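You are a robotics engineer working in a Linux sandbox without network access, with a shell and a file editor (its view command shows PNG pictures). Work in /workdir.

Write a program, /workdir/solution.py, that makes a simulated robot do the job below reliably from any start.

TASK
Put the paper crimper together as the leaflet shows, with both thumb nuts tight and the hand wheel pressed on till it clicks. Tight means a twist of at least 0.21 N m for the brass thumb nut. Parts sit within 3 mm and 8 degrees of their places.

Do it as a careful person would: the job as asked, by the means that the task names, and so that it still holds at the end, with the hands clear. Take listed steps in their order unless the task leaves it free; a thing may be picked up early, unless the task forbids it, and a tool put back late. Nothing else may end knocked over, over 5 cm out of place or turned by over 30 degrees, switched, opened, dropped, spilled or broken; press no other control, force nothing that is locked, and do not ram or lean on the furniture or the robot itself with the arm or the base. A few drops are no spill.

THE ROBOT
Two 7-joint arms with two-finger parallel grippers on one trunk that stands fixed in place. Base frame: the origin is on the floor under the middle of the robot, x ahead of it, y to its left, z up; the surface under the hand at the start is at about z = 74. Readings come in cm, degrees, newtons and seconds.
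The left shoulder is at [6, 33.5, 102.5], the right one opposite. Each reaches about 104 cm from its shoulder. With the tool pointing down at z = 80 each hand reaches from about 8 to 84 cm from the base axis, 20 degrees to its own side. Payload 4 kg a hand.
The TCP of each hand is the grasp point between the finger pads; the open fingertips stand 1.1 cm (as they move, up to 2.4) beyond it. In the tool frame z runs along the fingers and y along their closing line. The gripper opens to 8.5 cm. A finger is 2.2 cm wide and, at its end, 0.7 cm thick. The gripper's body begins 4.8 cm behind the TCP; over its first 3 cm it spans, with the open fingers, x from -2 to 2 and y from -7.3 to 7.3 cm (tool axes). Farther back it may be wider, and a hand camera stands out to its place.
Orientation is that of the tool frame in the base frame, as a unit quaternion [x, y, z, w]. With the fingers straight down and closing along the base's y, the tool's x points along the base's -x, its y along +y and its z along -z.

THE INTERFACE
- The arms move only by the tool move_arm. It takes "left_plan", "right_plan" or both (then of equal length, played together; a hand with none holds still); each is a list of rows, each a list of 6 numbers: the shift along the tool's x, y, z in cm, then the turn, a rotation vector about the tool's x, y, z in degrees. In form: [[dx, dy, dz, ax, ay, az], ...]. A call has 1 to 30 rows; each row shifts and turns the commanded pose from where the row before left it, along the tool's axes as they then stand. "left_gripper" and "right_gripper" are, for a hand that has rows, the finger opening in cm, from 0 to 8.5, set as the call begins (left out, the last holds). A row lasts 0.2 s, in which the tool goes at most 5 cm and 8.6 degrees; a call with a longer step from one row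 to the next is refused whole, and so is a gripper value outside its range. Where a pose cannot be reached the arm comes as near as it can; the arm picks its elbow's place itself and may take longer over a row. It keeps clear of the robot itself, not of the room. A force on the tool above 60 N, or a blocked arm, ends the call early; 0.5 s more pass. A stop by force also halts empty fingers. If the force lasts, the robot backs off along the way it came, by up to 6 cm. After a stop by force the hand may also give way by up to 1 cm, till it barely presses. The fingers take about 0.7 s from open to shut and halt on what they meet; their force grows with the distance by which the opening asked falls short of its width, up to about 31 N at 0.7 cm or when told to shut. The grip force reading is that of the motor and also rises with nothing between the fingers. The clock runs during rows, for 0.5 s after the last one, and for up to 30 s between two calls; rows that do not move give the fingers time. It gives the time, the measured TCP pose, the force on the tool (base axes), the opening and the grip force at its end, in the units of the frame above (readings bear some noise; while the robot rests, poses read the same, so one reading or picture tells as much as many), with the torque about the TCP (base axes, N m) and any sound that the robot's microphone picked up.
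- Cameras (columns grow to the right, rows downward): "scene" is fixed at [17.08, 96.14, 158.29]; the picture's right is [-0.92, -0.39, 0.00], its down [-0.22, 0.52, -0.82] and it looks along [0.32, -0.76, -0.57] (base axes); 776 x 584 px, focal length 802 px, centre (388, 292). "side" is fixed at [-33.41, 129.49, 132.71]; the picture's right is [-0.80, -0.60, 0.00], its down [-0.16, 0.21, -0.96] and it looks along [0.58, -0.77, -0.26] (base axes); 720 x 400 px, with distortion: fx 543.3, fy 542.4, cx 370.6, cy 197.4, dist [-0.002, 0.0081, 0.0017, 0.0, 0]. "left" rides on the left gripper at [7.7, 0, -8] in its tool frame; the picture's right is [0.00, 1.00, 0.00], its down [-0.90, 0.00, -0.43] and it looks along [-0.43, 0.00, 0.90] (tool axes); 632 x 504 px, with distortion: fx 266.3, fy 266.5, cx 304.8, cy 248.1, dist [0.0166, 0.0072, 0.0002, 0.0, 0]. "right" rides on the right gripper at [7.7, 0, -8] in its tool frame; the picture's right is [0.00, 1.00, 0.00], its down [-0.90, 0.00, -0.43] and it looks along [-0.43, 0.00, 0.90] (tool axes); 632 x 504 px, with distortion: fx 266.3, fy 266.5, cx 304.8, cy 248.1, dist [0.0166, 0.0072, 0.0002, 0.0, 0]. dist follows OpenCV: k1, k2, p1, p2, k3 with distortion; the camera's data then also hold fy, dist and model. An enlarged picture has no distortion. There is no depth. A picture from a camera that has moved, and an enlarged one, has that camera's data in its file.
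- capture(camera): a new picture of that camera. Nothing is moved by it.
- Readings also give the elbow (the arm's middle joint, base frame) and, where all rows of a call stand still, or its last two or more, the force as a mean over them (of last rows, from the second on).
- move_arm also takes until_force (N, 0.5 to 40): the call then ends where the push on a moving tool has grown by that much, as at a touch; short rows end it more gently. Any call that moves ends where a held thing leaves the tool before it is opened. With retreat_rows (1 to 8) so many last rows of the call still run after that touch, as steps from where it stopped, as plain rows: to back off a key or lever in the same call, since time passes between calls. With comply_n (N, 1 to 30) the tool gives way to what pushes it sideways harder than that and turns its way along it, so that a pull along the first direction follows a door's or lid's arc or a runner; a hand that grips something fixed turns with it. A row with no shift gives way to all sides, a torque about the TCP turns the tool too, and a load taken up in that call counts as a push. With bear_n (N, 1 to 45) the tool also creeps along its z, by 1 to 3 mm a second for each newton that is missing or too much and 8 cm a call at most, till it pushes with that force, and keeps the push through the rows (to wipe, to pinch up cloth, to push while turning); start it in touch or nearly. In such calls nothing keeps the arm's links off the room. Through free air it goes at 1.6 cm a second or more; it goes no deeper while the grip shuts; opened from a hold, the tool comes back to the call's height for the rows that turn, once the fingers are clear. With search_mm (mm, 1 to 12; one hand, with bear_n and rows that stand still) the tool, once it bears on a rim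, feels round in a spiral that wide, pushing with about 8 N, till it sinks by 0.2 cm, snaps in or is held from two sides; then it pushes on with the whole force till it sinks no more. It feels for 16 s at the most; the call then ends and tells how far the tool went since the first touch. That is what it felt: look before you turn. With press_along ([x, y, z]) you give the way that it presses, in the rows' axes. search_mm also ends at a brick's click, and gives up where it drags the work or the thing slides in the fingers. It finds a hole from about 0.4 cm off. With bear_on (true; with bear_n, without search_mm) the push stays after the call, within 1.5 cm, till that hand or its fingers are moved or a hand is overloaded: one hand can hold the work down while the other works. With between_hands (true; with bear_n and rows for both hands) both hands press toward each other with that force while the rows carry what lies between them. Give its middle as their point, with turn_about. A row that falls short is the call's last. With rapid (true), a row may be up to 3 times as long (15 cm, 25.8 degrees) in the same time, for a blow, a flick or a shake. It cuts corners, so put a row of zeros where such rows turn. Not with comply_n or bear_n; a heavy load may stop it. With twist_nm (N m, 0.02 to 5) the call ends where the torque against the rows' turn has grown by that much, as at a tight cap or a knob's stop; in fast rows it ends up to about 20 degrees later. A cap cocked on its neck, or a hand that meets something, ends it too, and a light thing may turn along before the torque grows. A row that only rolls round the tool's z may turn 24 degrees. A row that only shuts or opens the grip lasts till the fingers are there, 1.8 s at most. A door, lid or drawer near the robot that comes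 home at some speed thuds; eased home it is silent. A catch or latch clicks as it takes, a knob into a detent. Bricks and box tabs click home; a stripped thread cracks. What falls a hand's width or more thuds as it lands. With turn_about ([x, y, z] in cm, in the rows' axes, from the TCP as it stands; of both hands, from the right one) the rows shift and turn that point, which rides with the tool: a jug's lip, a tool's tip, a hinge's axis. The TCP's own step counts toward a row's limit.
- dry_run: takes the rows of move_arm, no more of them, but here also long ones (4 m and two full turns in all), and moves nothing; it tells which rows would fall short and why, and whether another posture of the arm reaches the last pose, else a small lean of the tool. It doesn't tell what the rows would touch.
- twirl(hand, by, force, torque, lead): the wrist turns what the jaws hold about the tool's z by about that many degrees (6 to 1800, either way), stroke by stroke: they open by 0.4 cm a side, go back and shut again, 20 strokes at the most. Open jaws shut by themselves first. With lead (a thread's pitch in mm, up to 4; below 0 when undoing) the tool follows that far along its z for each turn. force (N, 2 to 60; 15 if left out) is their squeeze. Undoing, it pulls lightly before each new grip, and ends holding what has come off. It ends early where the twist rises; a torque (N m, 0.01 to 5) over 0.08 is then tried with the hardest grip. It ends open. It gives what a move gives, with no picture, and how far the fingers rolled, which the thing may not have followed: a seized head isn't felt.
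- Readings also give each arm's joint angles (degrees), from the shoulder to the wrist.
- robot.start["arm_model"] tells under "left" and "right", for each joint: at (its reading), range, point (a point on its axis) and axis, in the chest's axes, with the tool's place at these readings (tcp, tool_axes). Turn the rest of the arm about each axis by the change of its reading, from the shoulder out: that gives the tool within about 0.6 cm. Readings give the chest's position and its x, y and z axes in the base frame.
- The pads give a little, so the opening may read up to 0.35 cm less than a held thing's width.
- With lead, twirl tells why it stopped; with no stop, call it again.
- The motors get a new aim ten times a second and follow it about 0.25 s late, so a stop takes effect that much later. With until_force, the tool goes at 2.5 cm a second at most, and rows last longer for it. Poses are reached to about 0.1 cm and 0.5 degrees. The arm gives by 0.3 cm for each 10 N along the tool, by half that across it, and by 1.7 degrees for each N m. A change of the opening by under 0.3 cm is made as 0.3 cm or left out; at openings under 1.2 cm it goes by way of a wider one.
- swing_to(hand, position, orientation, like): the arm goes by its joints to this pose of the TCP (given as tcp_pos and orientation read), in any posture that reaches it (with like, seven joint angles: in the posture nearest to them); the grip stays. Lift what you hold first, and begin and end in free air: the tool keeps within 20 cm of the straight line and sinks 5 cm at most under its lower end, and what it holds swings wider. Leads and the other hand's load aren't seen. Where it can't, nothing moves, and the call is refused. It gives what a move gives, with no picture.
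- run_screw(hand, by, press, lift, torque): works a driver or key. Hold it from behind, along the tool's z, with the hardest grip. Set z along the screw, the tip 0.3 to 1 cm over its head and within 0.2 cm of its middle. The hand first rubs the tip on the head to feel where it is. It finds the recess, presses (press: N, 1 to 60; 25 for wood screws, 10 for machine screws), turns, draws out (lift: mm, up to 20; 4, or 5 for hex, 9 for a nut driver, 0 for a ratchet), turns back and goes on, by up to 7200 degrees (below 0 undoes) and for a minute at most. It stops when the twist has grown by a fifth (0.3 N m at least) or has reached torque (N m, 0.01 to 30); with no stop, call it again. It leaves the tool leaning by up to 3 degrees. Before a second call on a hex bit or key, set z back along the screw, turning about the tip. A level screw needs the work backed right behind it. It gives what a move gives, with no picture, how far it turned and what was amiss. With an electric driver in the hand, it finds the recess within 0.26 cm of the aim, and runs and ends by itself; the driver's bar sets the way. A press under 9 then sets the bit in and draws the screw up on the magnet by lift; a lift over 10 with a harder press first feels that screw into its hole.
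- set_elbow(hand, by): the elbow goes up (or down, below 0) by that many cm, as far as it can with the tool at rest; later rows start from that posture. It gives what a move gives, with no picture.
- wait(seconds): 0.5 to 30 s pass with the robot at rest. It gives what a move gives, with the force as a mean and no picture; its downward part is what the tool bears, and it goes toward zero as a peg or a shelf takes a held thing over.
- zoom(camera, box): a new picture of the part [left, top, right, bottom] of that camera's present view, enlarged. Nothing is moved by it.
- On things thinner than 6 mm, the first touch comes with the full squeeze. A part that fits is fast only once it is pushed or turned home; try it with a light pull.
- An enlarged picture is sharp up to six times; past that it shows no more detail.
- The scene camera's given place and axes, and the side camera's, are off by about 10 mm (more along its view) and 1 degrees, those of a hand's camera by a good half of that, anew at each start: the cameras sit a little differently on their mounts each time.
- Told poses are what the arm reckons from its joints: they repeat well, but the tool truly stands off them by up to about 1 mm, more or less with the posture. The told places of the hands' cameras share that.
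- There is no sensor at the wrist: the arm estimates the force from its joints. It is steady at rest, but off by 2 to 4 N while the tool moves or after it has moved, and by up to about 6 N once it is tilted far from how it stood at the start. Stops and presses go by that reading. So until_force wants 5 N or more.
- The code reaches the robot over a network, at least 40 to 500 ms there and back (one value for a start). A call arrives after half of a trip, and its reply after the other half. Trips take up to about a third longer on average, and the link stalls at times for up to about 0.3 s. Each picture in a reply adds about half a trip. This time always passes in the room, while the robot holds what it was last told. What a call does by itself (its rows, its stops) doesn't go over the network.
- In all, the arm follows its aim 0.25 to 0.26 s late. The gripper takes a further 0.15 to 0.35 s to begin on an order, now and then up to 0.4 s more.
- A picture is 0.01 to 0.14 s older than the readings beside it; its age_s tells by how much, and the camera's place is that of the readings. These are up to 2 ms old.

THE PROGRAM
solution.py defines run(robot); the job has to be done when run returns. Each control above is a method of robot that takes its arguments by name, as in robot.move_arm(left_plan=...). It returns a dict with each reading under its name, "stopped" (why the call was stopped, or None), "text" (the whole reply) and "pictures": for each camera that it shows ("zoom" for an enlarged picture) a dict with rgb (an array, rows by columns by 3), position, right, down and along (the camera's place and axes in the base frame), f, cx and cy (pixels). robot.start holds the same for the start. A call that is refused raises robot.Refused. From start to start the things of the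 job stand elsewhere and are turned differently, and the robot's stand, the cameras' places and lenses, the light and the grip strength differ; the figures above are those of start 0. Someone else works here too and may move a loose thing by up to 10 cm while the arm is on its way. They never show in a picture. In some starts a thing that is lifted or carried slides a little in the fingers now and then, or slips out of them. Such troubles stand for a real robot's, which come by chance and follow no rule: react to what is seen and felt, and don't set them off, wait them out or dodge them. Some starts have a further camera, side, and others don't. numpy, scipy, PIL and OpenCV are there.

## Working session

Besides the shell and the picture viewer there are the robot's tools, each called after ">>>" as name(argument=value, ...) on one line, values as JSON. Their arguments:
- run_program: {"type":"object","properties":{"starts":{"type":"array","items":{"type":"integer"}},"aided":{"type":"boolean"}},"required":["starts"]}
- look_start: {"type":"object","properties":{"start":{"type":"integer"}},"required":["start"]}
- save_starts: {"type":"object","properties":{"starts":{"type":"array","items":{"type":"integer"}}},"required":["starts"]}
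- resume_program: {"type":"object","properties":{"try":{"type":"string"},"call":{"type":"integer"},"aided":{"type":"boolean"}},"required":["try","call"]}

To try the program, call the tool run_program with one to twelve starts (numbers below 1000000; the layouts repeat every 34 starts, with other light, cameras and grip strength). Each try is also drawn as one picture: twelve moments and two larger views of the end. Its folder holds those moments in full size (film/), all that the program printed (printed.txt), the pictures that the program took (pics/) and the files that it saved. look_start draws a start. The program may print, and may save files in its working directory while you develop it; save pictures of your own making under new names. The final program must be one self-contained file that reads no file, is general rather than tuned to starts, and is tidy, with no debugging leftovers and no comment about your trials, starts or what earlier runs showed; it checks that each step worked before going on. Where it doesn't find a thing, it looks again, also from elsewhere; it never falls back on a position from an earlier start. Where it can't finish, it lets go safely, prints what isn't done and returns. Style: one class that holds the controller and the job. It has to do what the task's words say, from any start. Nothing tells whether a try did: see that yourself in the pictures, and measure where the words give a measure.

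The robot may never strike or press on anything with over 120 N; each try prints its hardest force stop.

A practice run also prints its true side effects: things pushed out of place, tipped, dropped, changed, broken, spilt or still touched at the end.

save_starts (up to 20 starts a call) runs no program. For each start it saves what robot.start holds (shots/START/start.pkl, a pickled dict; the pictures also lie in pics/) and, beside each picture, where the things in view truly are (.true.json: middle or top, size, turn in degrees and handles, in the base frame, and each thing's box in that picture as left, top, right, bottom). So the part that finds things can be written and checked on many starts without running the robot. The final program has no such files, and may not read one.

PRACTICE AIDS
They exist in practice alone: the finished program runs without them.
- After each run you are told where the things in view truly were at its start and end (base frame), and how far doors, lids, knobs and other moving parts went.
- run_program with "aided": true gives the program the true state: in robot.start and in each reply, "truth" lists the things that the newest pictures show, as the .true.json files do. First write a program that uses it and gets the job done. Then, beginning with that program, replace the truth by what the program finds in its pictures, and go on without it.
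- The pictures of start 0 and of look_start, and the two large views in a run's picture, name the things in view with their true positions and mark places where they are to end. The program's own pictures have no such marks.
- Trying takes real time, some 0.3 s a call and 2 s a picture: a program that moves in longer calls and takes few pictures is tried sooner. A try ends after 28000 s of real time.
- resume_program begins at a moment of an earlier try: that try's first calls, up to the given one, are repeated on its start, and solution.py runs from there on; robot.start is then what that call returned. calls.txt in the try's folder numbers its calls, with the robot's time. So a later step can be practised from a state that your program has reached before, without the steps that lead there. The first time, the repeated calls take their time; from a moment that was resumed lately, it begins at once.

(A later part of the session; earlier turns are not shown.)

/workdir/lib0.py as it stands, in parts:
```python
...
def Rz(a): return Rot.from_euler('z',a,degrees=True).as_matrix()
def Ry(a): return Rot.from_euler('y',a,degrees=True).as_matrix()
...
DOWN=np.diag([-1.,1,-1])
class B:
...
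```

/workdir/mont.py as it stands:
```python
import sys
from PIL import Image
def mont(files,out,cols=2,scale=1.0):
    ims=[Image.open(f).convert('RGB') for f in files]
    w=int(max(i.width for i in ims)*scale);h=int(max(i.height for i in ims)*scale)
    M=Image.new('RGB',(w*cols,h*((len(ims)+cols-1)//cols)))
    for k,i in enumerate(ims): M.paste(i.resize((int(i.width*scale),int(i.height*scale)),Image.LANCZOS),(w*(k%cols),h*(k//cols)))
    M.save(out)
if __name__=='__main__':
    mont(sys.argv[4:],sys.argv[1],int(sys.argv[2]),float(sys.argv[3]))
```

View /workdir/v/a.png

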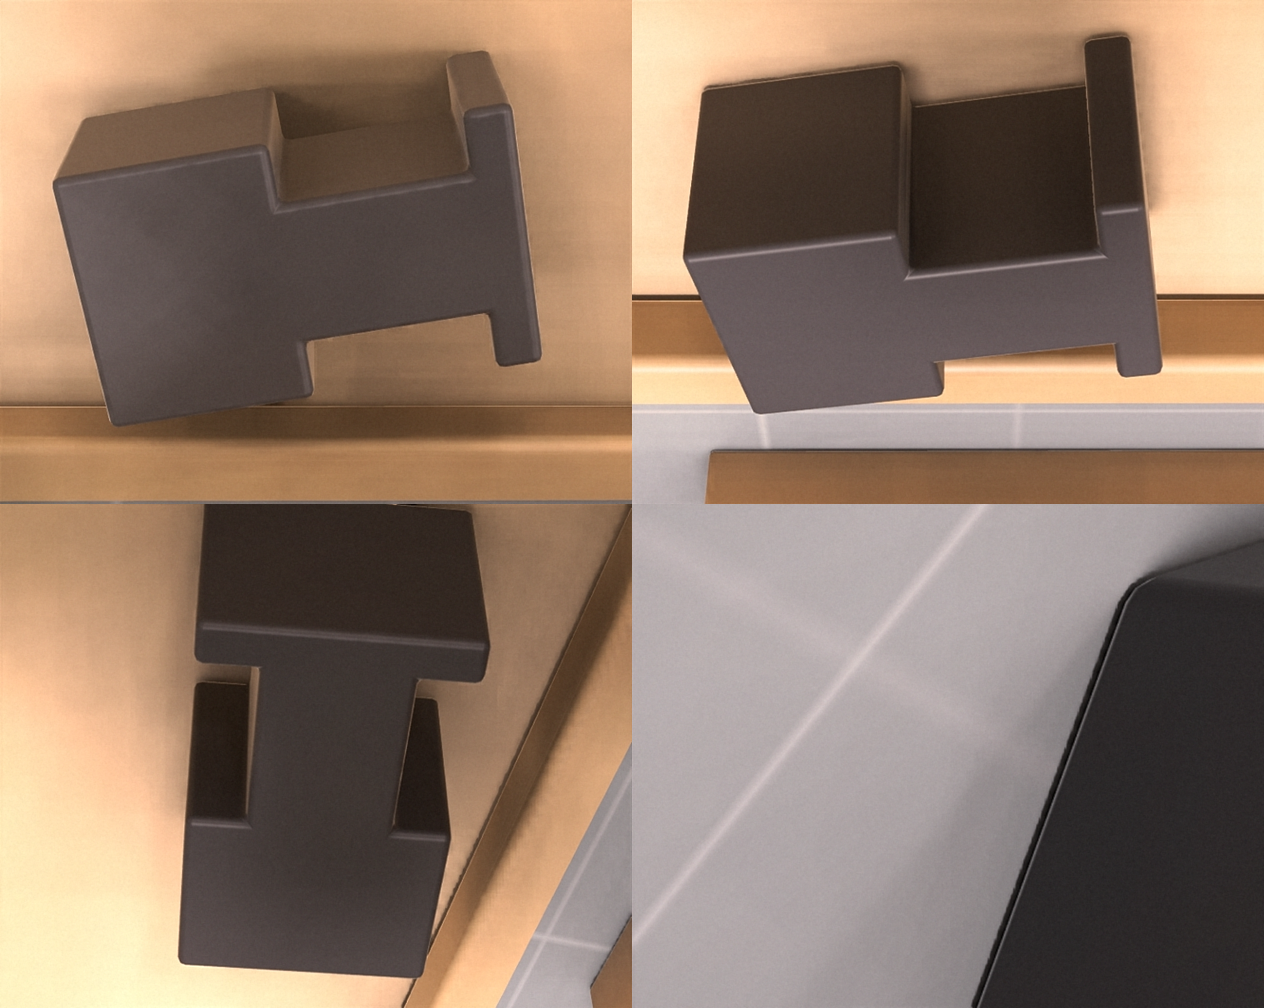

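View /workdir/v/b.png

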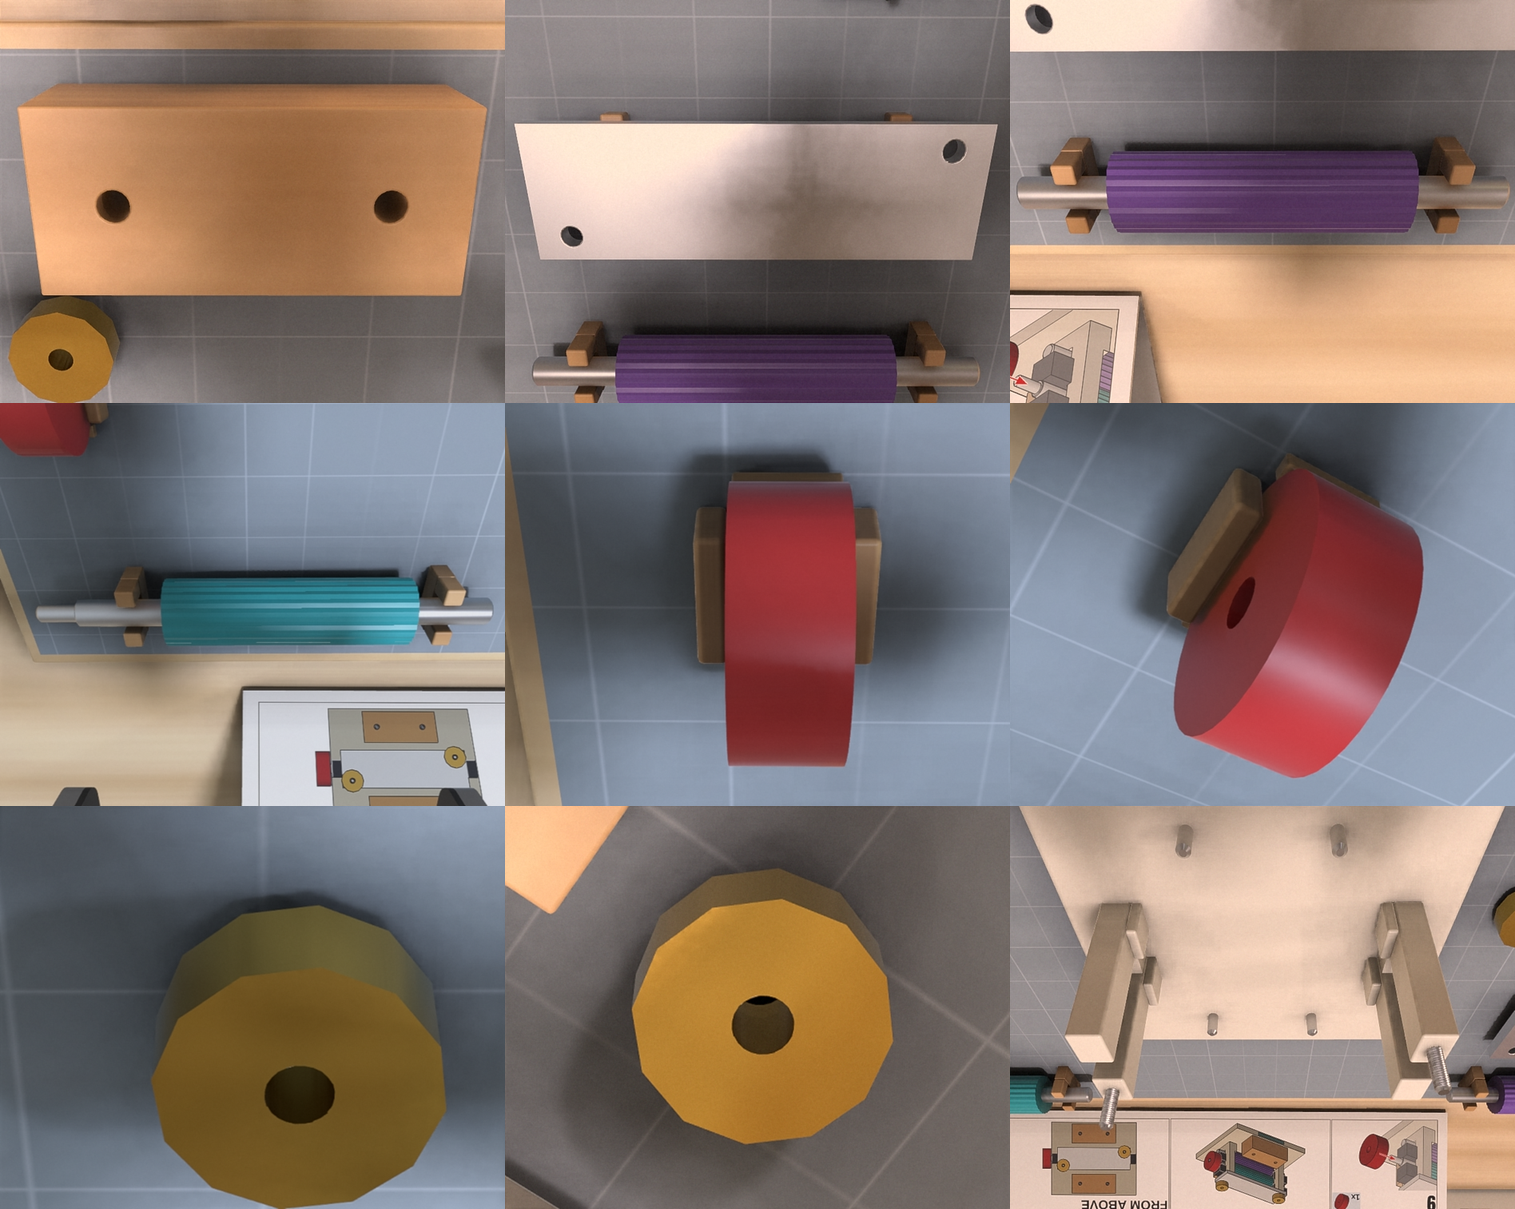

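```bash
cd /workdir; python3 - <<'E'
import pickle,numpy as np
from scipy.spatial.transform import Rotation as Rot
np.set_printoptions(precision=3,suppress=True,linewidth=200)
log=pickle.load(open('runs/006_start0/log.pkl','rb'))
print(log[0][3].keys()); print(log[1][3].keys())
st=pickle.load(open(f'shots/0/start.pkl','rb'))
for n,h,k,r in log[:6]:
    c=list(r['pictures'].values())[0]; print(n,k,{a:b for a,b in c.items() if a!='rgb'})
E
d=runs/006_start0; python3 mont.py v/a.png 2 1.2 $d/frameR[0-3].png
```

```text
dict_keys(['stopped', 'text', 'taken', 'pictures'])
dict_keys(['stopped', 'text', '6.26 times; it has an f, cx and cy of its own', 'pictures'])
bear0 full {'position': array([47.79,  9.05, 90.02]), 'right': array([-0.001,  1.   , -0.002]), 'down': array([0.903, 0.002, 0.43 ]), 'along': array([ 0.43 , -0.001, -0.903]), 'f': 266.3, 'cx': 304.8, 'cy': 248.1, 'fy': 266.5, 'dist': array([0.017, 0.007, 0.   , 0.   , 0.   ]), 'model': 'radial', 'age_s': 0.126}
bear0 zoom {'position': array([47.79,  9.05, 90.01]), 'right': array([-0.001,  1.   , -0.002]), 'down': array([0.903, 0.002, 0.43 ]), 'along': array([ 0.43 , -0.001, -0.903]), 'f': 1667.4, 'cx': 311.7, 'cy': 440.2, 'age_s': 0.119}
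bear1 full {'position': array([41.02,  9.06, 85.44]), 'right': array([-0.004,  1.   ,  0.001]), 'down': array([0.565, 0.002, 0.825]), 'along': array([ 0.825,  0.003, -0.565]), 'f': 266.3, 'cx': 304.8, 'cy': 248.1, 'fy': 266.5, 'dist': array([0.017, 0.007, 0.   , 0.   , 0.   ]), 'model': 'radial', 'age_s': 0.119}
bear1 zoom {'position': array([41.02,  9.06, 85.45]), 'right': array([-0.004,  1.   ,  0.001]), 'down': array([0.565, 0.002, 0.825]), 'along': array([ 0.825,  0.003, -0.565]), 'f': 1662.2, 'cx': 320.9, 'cy': 448.8, 'age_s': 0.122}
bear2 full {'position': array([50.26, 18.62, 87.35]), 'right': array([0.965, 0.264, 0.008]), 'down': array([ 0.179, -0.675,  0.716]), 'along': array([ 0.194, -0.689, -0.698]), 'f': 266.3, 'cx': 304.8, 'cy': 248.1, 'fy': 266.5, 'dist': array([0.017, 0.007, 0.   , 0.   , 0.   ]), 'model': 'radial', 'age_s': 0.112}
bear2 zoom {'position': array([50.26, 18.62, 87.35]), 'right': array([0.965, 0.264, 0.008]), 'down': array([ 0.179, -0.675,  0.716]), 'along': array([ 0.194, -0.689, -0.698]), 'f': 1667.4, 'cx': 317.7, 'cy': 459.0, 'age_s': 0.115}
```

View /workdir/v/a.png

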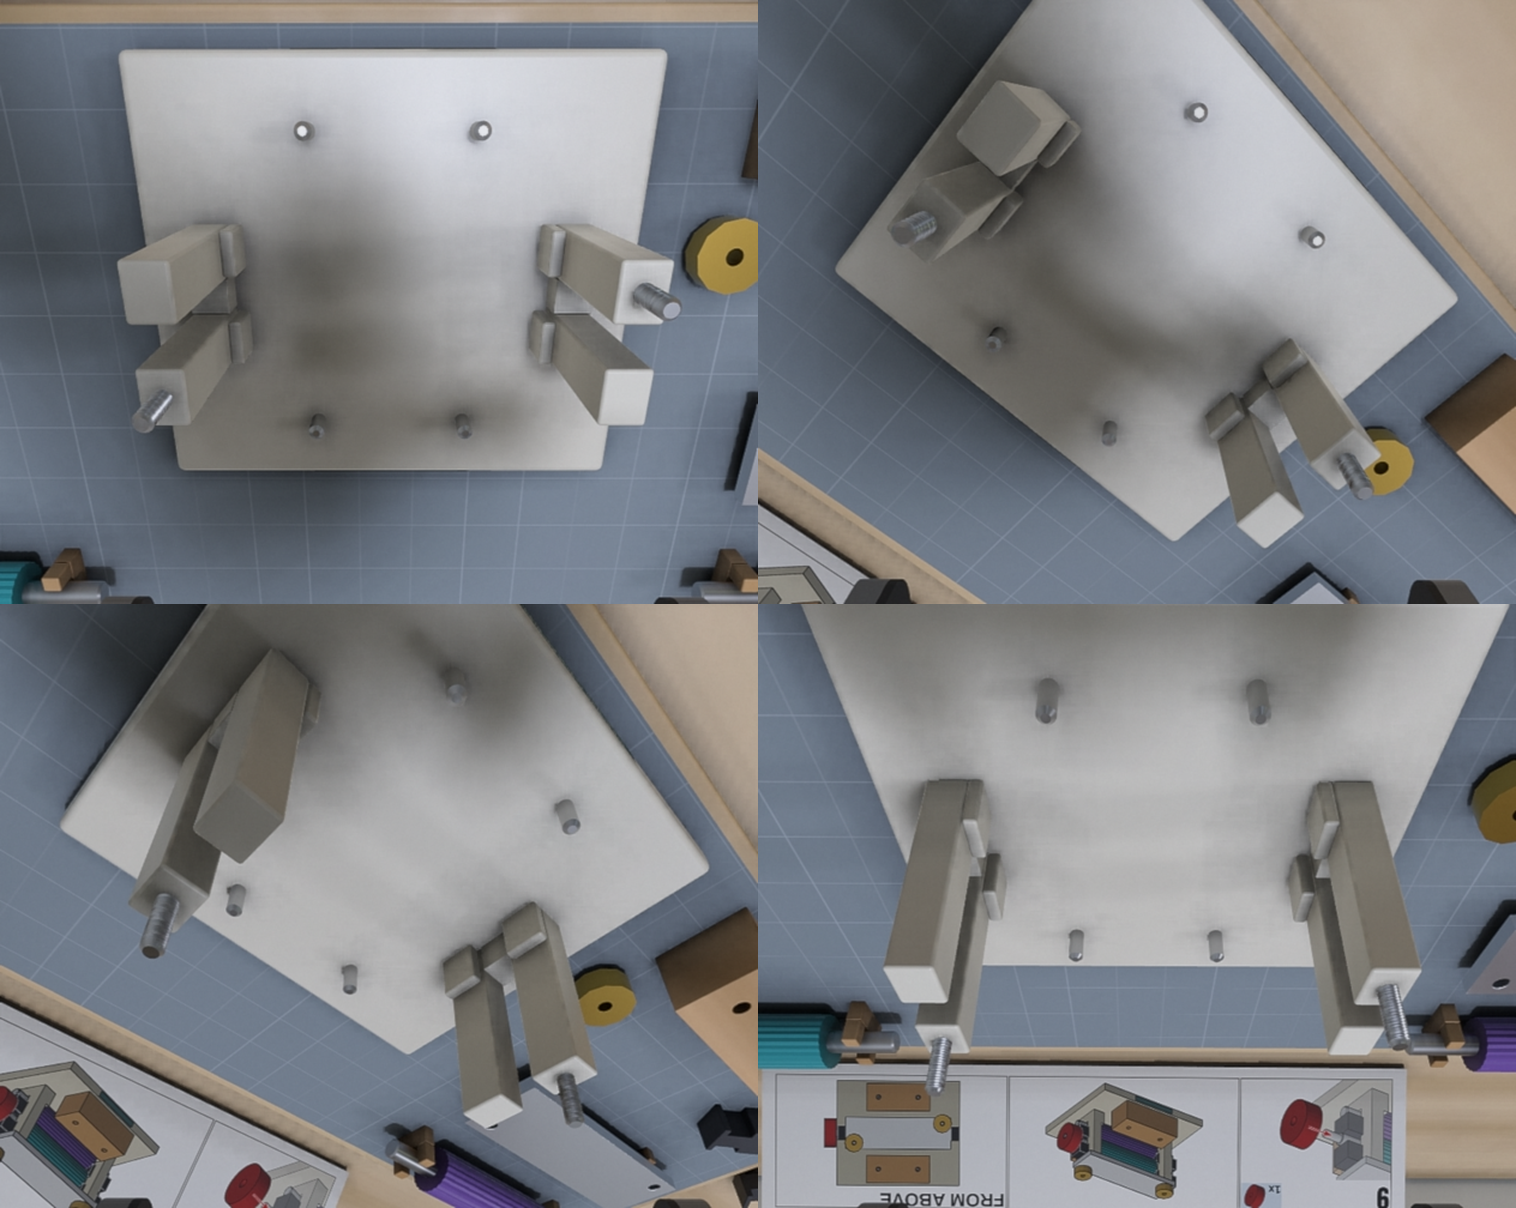

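```bash
cd /workdir; cat lib0.py > solution.py; cat >> solution.py <<'E'
import pickle
from PIL import Image
def run(robot):
    b=B(robot); log=[('start',{k:v for k,v in robot.start.items()})]
    def go(h,p,R,g=None):
        b.go(h,p,R,g); log.append(('go',h,np.array(p,float),R,b.last))
    def pic(h,name,box=None):
        b.last=robot.wait(seconds=0.5)
        r=robot.zoom(camera=h,box=box) if box else robot.capture(camera=h)
        c=list(r['pictures'].values())[0]; log.append(('pic',h,name,c,b.last))
        Image.fromarray(c['rgb']).save(name+'.png')
    # right camera looks at the left gripper
    go('left',[50,5,92],DOWN,8.5)
    go('right',[50,-17,90],Rz(-90)@DOWN if 0 else DOWN,8.5)
    go('right',[50,-25,100],Rz(-90)@DOWN)
    go('right',[50,-25,100],Rz(-179)@DOWN)
    go('right',[50,-25,100],Rz(-270)@DOWN)
    go('right',[50,-8,96],Rz(-270)@Ry(-55)@DOWN)
    for w in (8.5,4.2,2.2):
        go('left',[50,5,92],DOWN,w); robot.wait(seconds=1); pic('right',f'side{w}',[160,130,470,380]); pic('left',f'own{w}')
    go('left',[50,5,92],Rz(90)@DOWN,2.2)
    for w in (2.2,4.2,8.5):
        go('left',[50,5,92],Rz(90)@DOWN,w); robot.wait(seconds=1); pic('right',f'front{w}',[160,130,470,380])
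    go('right',[45,-30,100],Rz(-270)@DOWN)
    go('right',[45,-30,100],Rz(-180.1)@DOWN)
    go('right',[45,-30,100],Rz(-90)@DOWN)
    go('right',[65,-30,90],Rz(-90)@DOWN)
    go('right',[64,-6,97],Rz(-90)@DOWN) if 0 else None
    go('left',[55,30,90],Rz(90)@DOWN)
    go('left',[75,20,88],Ry(-15)@Rz(90)@DOWN)
    go('left',[64,-6,95],Ry(-15)@Rz(90)@DOWN)
    go('left',[60,2,95],Rz(90)@DOWN)
    go('left',[50,30,90],Rz(180)@DOWN)
    go('left',[50,30,90],Rz(270)@DOWN)
    go('left',[64,2,95],Rz(270)@DOWN)
    # small steps
    for i in range(4):
        b.last=robot.move_arm(left_plan=[[0,0,0,0,0,0]]); print('zero',b.last['left_tcp_pos'],b.last['left_orientation'],b.last['clock'])
    for i in range(6):
        b.last=robot.move_arm(left_plan=[[0.03,0,0,0,0,0]]); print('x.03',b.last['left_tcp_pos'],b.last['left_orientation'],b.last['clock'])
    for i in range(6):
        b.last=robot.move_arm(left_plan=[[0,-0.05,0,0,0,0]]); print('y-.05',b.last['left_tcp_pos'],b.last['left_orientation'],b.last['clock'])
    for i in range(3):
        b.last=robot.wait(seconds=0.5); print('wait',b.last['left_tcp_pos'],b.last['left_orientation'],b.last['clock'])
    for i in range(4):
        b.last=robot.move_arm(left_plan=[[0,0,0,0,0,0.2]]); print('rz.2',b.last['left_tcp_pos'],b.last['left_orientation'],b.last['clock'])
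    print(robot.dry_run(left_plan=[[0,0,-5,0,0,0],[0,40,0,0,0,0],[0,-80,0,0,0,0]]))
    b.last=robot.set_elbow(hand='left',by=10); print(b.last['text'])
    b.last=robot.swing_to(hand='left',position=[45,30,100],orientation=list(Rot.from_matrix(Rz(90)@DOWN).as_quat()),like=[0,30,-30,85,15,70,60]); print(b.last['text'])
    pickle.dump(log,open('log.pkl','wb'))
E
```

```text
(no output)
```

>>> run_program(starts=[0])

```text
start 0: the program ran to its end; ended at 118 s after 74 calls; force stops 0; side effects: none; picture: runs/007_start0/film.png
truly, at the start (base frame, cm): wooden feed block middle [58.5, 11.5, 76.6], turned -90.0 degrees; wooden feed block middle [58.9, -31.3, 76.6], turned 105.0 degrees; purple crimping roller middle [78.8, 17.0, 76.7], turned -4.0 degrees; teal crimping roller middle [78.8, -30.1, 76.7], turned 0.0 degrees; bearing block middle [57.3, 31.1, 75.4], turned 81.0 degrees; bearing block middle [65.4, 32.3, 75.1], turned 147.0 degrees; bearing block middle [53.0, 9.1, 75.0], turned -80.0 degrees; bearing block middle [63.5, 22.2, 75.9], turned 126.0 degrees; crimper bridge middle [71.5, 17.0, 76.3], turned -90.0 degrees; brass thumb nut middle [66.1, -27.9, 75.6], turned -127.0 degrees; brass thumb nut middle [63.3, 6.4, 75.6], turned -2.0 degrees; red hand wheel middle [70.0, -37.4, 77.1], turned 0.0 degrees; crimper frame middle [64.5, -6.5, 80.4], turned -90.0 degrees; crimper project board middle [69.0, -6.5, 75.7], turned -90.0 degrees
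truly, at the end (base frame, cm): wooden feed block middle [58.5, 11.5, 76.6], turned -90.0 degrees; wooden feed block middle [58.9, -31.3, 76.6], turned 105.0 degrees; purple crimping roller middle [78.8, 17.0, 76.7], turned -4.0 degrees; teal crimping roller middle [78.8, -30.1, 76.7], turned 0.0 degrees; bearing block middle [57.3, 31.1, 75.4], turned 81.0 degrees; bearing block middle [65.4, 32.3, 75.1], turned 147.0 degrees; bearing block middle [53.0, 9.1, 75.0], turned -80.0 degrees; bearing block middle [63.5, 22.2, 75.9], turned 126.0 degrees; crimper bridge middle [71.5, 17.0, 76.3], turned -90.0 degrees; brass thumb nut middle [66.1, -27.9, 75.6], turned -127.0 degrees; brass thumb nut middle [63.3, 6.4, 75.6], turned -2.0 degrees; red hand wheel middle [70.0, -37.4, 77.1], turned 0.0 degrees; crimper frame middle [64.5, -6.5, 80.4], turned -90.0 degrees; crimper project board middle [69.0, -6.5, 75.7], turned -90.0 degrees; crimper leaflet middle [95.1, -10.2, 87.3], turned -91.0 degrees
07, 0.001, 0.001] 94.7
y-.05 [63.77, 2.04, 94.98] [0.708, 0.707, 0.001, 0.001] 95.8
y-.05 [63.76, 2.14, 95.0] [0.708, 0.707, 0.001, 0.001] 96.8
y-.05 [63.64, 2.1, 94.99] [0.708, 0.707, 0.001, 0.001] 97.8
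wait [63.64, 2.1, 94.98] [0.708, 0.707, 0.001, 0.001] 99.1
wait [63.65, 2.11, 94.99] [0.708, 0.707, 0.001, 0.001] 100.4
wait [63.64, 2.1, 94.99] [0.708, 0.707, 0.001, 0.001] 101.7
rz.2 [63.64, 2.1, 94.99] [0.708, 0.707, 0.001, 0.001] 102.7
rz.2 [63.64, 2.1, 94.99] [0.711, 0.703, 0.001, 0.001] 103.7
rz.2 [63.64, 2.11, 94.99] [0.711, 0.703, 0.001, 0.001] 104.7
rz.2 [63.64, 2.1, 94.98] [0.714, 0.7, 0.001, 0.001] 105.7
{'stopped': None, 'text': 'left hand would fall short: row 2, 3 (row 2: joint 4 at its end (1 is at the shoulder); short by 37.3 cm and 0.0 degrees; another posture of the arm reaches the last pose)', 'left hand would fall short': 'row 2, 3 (row 2: joint 4 at its end (1 is at the shoulder); short by 37.3 cm and 0.0 degrees; another posture of the arm reaches the last pose)', 'pictures': {}}
clock: 107.5
left_tcp_pos: [63.66, 2.1, 94.99]
left_orientation: [0.714, 0.7, 0.001, -0.001]
left_wrist_force: [0.4, -1.7, 2.3]
left_torque: [0.3, 0.0, 0.13]
left_grip_width: 8.53
left_finger_force: 0.1
left_joint angles: [34.3, 54.2, 20.5, 39.0, -16.5, 88.6, -110.4]
left_elbow: [34.68, 14.22, 126.91]
left hand out of reach, approached as far as the arm can: row 1
right_tcp_pos: [64.95, -30.01, 89.99]
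right_orientation: [0.707, 0.708, -0.001, 0.001]
right_wrist_force: [-1.2, 1.2, -0.1]
right_torque: [-0.23, -0.21, 0.06]
right_grip_width: 8.53
right_finger_force: 0.0
right_joint angles: [-11.2, 48.6, -30.3, 65.4, 23.6, 71.7, 72.3]
right_elbow: [36.6, -39.71, 130.5]
chest position: [0.01, 0.0, 102.49]
chest axes: [[1.0, 0.0, 0.0], [0.0, 1.0, 0.0], [0.0, 0.0, 1.0]]
clock: 117.9
left_tcp_pos: [45.01, 30.04, 100.0]
left_orientation: [0.708, -0.706, 0.001, 0.003]
left_wrist_force: [0.5, -1.3, 0.5]
left_torque: [0.33, -0.06, 0.15]
left_grip_width: 8.53
left_finger_force: 0.1
left_joint angles: [-17.8, 16.3, -28.1, 98.3, 7.9, 67.4, 77.5]
left_elbow: [16.79, 37.1, 142.9]
right_tcp_pos: [64.95, -30.0, 89.98]
right_orientation: [0.707, 0.708, -0.001, 0.001]
right_wrist_force: [0.3, -1.0, -0.4]
right_torque: [0.02, 0.15, -0.03]
right_grip_width: 8.53
right_finger_force: 0.1
right_joint angles: [-11.2, 48.6, -30.3, 65.4, 23.6, 71.7, 72.3]
right_elbow: [36.6, -39.71, 130.5]
chest position: [0.01, 0.0, 102.49]
chest axes: [[1.0, 0.0, 0.0], [0.0, 1.0, 0.0], [0.0, 0.0, 1.0]]
```

```bash
cd /workdir; d=runs/007_start0; cut -c1-600 $d/printed.txt; python3 mont.py v/a.png 3 0.8 $d/side*.png $d/front*.png $d/own*.png
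```

```text
go left [50.  5. 92.] err [ 0.02 -0.06 -0.06] [0.   0.23 0.  ] None [-2.2, 0.3, 0.3] [11.5, 40.5, -37.4, 80.6, 25.2, 67.5, 128.1] []
go right [ 50. -17.  90.] err [-0.04  0.03  0.02] [-0.11  0.11  0.  ] None [-0.1, 1.7, 0.5] [-14.8, 44.6, -60.4, 93.5, 41.5, 67.2, 124.4] []
go right [ 50. -25. 100.] err [ 0.04 -0.1  -0.04] [ 0.08 -0.24 -0.16] None [-0.5, 2.5, 0.5] [-18.7, 27.1, -43.8, 88.1, 19.4, 72.2, 62.1] []
go right [ 50. -25. 100.] err [ 0.02  0.07 -0.02] [0.11 0.12 0.15] None [-2.6, -0.5, 0.4] [-4.7, 22.9, -21.5, 88.2, 8.6, 70.6, -17.0] []
go right [ 50. -25. 100.] err [-0.01 -0.06 -0.01] [-0.16 -0.   -0.16] None [-1.6, -0.4, -0.4] [8.3, 21.2, -2.7, 88.9, 1.3, 70.0, -101.4] []
go right [50. -8. 96.] err [0.01 0.01 0.1 ] [ 0.09 -0.14 -0.07] None [0.0, 3.5, 2.4] [-18.1, 36.7, -26.0, 104.7, -53.6, 52.6, -54.6] []
go left [50.  5. 92.] err [ 0.06  0.02 -0.04] [-0.11  0.    0.  ] None [-0.1, -0.6, -0.1] [11.3, 40.4, -37.5, 80.8, 25.2, 67.2, 128.1] []
go left [50.  5. 92.] err [ 0.07 -0.01 -0.02] [0.34 0.23 0.  ] None [0.6, -0.5, 0.5] [11.7, 40.6, -37.3, 80.3, 25.4, 67.9, 128.0] []
go left [50.  5. 92.] err [-0.09  0.05  0.01] [-0.11 -0.11  0.  ] None [1.4, -0.3, 0.2] [11.2, 40.2, -37.5, 81.1, 25.2, 67.1, 128.0] []
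go left [50.  5. 92.] err [-0.03 -0.04  0.02] [ 0.24 -0.08 -0.16] None [-2.4, -1.1, 0.7] [23.5, 36.0, -15.2, 81.2, 10.1, 64.2, 49.7] []
go left [50.  5. 92.] err [0.08 0.06 0.03] [-0.32 -0.32  0.32] None [-2.6, -0.7, 1.0] [23.2, 35.8, -15.3, 81.6, 9.9, 63.5, 49.7] []
go left [50.  5. 92.] err [ 0.   -0.02  0.  ] [0.   0.32 0.16] None [-2.4, 0.5, 1.4] [23.3, 36.2, -15.3, 80.9, 9.7, 64.5, 49.8] []
go left [50.  5. 92.] err [-0.02 -0.04  0.  ] [ 0.24  0.08 -0.16] None [-0.3, -0.2, 1.4] [23.5, 36.1, -15.3, 81.1, 10.0, 64.3, 49.8] []
go right [ 45. -30. 100.] err [ 0.12 -0.05  0.13] [-0.08 -0.24  0.32] None [-0.6, 1.6, 2.2] [0.6, 14.2, -4.7, 98.8, 1.4, 66.9, -95.3] []
go right [ 45. -30. 100.] err [-0.04  0.02 -0.04] [-0.23  0.11 -0.24] None [-2.0, -0.3, 0.8] [-11.7, 15.4, -20.6, 98.6, 6.1, 67.2, -10.9] []
go right [ 45. -30. 100.] err [-0.01  0.04 -0.03] [0.08 0.24 0.16] None [-0.6, 0.7, -0.1] [-25.3, 18.3, -38.9, 98.0, 12.2, 68.2, 73.4] []
go right [ 65. -30.  90.] err [-0.04  0.06  0.  ] [-0.    0.32  0.16] None [-2.0, 2.7, 0.2] [-11.1, 48.8, -30.3, 64.9, 23.5, 72.2, 72.4] []
go left [55. 30. 90.] err [ 0.04 -0.07 -0.12] [-0.65  0.   -0.32] None [-0.4, -0.8, -0.4] [-6.7, 33.9, -15.4, 89.8, 9.4, 57.6, 79.0] []
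go left [75. 20. 88.] err [ 0.1   0.18 -0.04] [0.53 0.3  0.31] None [0.3, 0.5, -0.8] [7.9, 52.3, -9.7, 57.7, 13.9, 56.8, 70.6] []
go left [64. -6. 95.] err [-0.11 -0.02 -0.06] [-0.1  -0.36  0.15] None [-0.2, -0.9, 0.8] [35.4, 50.1, -7.0, 48.9, 15.9, 69.8, 46.4] []
go left [60.  2. 95.] err [0.   0.03 0.07] [-0.16  0.    0.16] None [1.1, -1.1, 0.3] [25.1, 48.5, -11.9, 50.6, 8.9, 81.6, 55.6] []
go left [50. 30. 90.] err [0.05 0.1  0.1 ] [ 0.34  0.11 -0.23] None [-0.6, 0.5, -0.2] [10.2, 27.0, 9.2, 100.3, -4.9, 53.2, 1.1] []
go left [50. 30. 90.] err [ 0.04 -0.01 -0.05] [-0.16 -0.16  0.16] None [0.9, -1.3, -0.2] [26.6, 29.2, 33.5, 101.3, -19.5, 55.1, -75.3] []
go left [64.  2. 95.] err [-0.09 -0.14 -0.08] [ 0.32 -0.   -0.16] None [-0.2, -0.7, 0.7] [36.7, 55.9, 29.9, 37.4, -24.1, 90.7, -109.0] []
zero [63.93, 1.9, 94.96] [0.708, 0.707, 0.001, 0.001] 82.7
zero [63.93, 1.9, 94.95] [0.708, 0.707, 0.001, 0.001] 83.7
zero [63.93, 1.9, 94.95] [0.708, 0.707, 0.001, 0.001] 84.7
zero [63.93, 1.9, 94.95] [0.708, 0.707, 0.001, 0.001] 85.7
x.03 [63.93, 1.9, 94.95] [0.708, 0.707, 0.001, 0.001] 86.7
x.03 [63.93, 2.02, 94.95] [0.708, 0.707, 0.001, 0.001] 87.7
x.03 [63.92, 2.03, 94.94] [0.708, 0.707, 0.001, 0.001] 88.7
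x.03 [63.92, 2.03, 94.94] [0.708, 0.707, 0.001, 0.001] 89.7
x.03 [64.02, 2.04, 94.96] [0.708, 0.707, 0.001, 0.001] 90.7
x.03 [63.96, 2.12, 94.97] [0.708, 0.707, 0.001, 0.001] 91.7
y-.05 [63.87, 2.09, 94.91] [0.708, 0.707, 0.001, 0.001] 92.7
y-.05 [63.87, 2.07, 94.95] [0.708, 0.707, 0.001, 0.001] 93.7
y-.05 [63.87, 2.07, 94.94] [0.708, 0.707, 0.001, 0.001] 94.7
y-.05 [63.77, 2.04, 94.98] [0.708, 0.707, 0.001, 0.001] 95.8
y-.05 [63.76, 2.14, 95.0] [0.708, 0.707, 0.001, 0.001] 96.8
y-.05 [63.64, 2.1, 94.99] [0.708, 0.707, 0.001, 0.001] 97.8
wait [63.64, 2.1, 94.98] [0.708, 0.707, 0.001, 0.001] 99.1
wait [63.65, 2.11, 94.99] [0.708, 0.707, 0.001, 0.001] 100.4
wait [63.64, 2.1, 94.99] [0.708, 0.707, 0.001, 0.001] 101.7
rz.2 [63.64, 2.1, 94.99] [0.708, 0.707, 0.001, 0.001] 102.7
rz.2 [63.64, 2.1, 94.99] [0.711, 0.703, 0.001, 0.001] 103.7
rz.2 [63.64, 2.11, 94.99] [0.711, 0.703, 0.001, 0.001] 104.7
rz.2 [63.64, 2.1, 94.98] [0.714, 0.7, 0.001, 0.001] 105.7
{'stopped': None, 'text': 'left hand would fall short: row 2, 3 (row 2: joint 4 at its end (1 is at the shoulder); short by 37.3 cm and 0.0 degrees; another posture of the arm reaches the last pose)', 'left hand would fall short': 'row 2, 3 (row 2: joint 4 at its end (1 is at the shoulder); short by 37.3 cm and 0.0 degrees; another posture of the arm reaches the last pose)', 'pictures': {}}
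clock: 107.5
left_tcp_pos: [63.66, 2.1, 94.99]
left_orientation: [0.714, 0.7, 0.001, -0.001]
left_wrist_force: [0.4, -1.7, 2.3]
left_torque: [0.3, 0.0, 0.13]
left_grip_width: 8.53
left_finger_force: 0.1
left_joint angles: [34.3, 54.2, 20.5, 39.0, -16.5, 88.6, -110.4]
left_elbow: [34.68, 14.22, 126.91]
left hand out of reach, approached as far as the arm can: row 1
right_tcp_pos: [64.95, -30.01, 89.99]
right_orientation: [0.707, 0.708, -0.001, 0.001]
right_wrist_force: [-1.2, 1.2, -0.1]
right_torque: [-0.23, -0.21, 0.06]
right_grip_width: 8.53
right_finger_force: 0.0
right_joint angles: [-11.2, 48.6, -30.3, 65.4, 23.6, 71.7, 72.3]
right_elbow: [36.6, -39.71, 130.5]
chest position: [0.01, 0.0, 102.49]
chest axes: [[1.0, 0.0, 0.0], [0.0, 1.0, 0.0], [0.0, 0.0, 1.0]]
clock: 117.9
left_tcp_pos: [45.01, 30.04, 100.0]
left_orientation: [0.708, -0.706, 0.001, 0.003]
left_wrist_force: [0.5, -1.3, 0.5]
left_torque: [0.33, -0.06, 0.15]
left_grip_width: 8.53
left_finger_force: 0.1
left_joint angles: [-17.8, 16.3, -28.1, 98.3, 7.9, 67.4, 77.5]
left_elbow: [16.79, 37.1, 142.9]
right_tcp_pos: [64.95, -30.0, 89.98]
right_orientation: [0.707, 0.708, -0.001, 0.001]
right_wrist_force: [0.3, -1.0, -0.4]
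right_torque: [0.02, 0.15, -0.03]
right_grip_width: 8.53
right_finger_force: 0.1
right_joint angles: [-11.2, 48.6, -30.3, 65.4, 23.6, 71.7, 72.3]
right_elbow: [36.6, -39.71, 130.5]
chest position: [0.01, 0.0, 102.49]
chest axes: [[1.0, 0.0, 0.0], [0.0, 1.0, 0.0], [0.0, 0.0, 1.0]]
```

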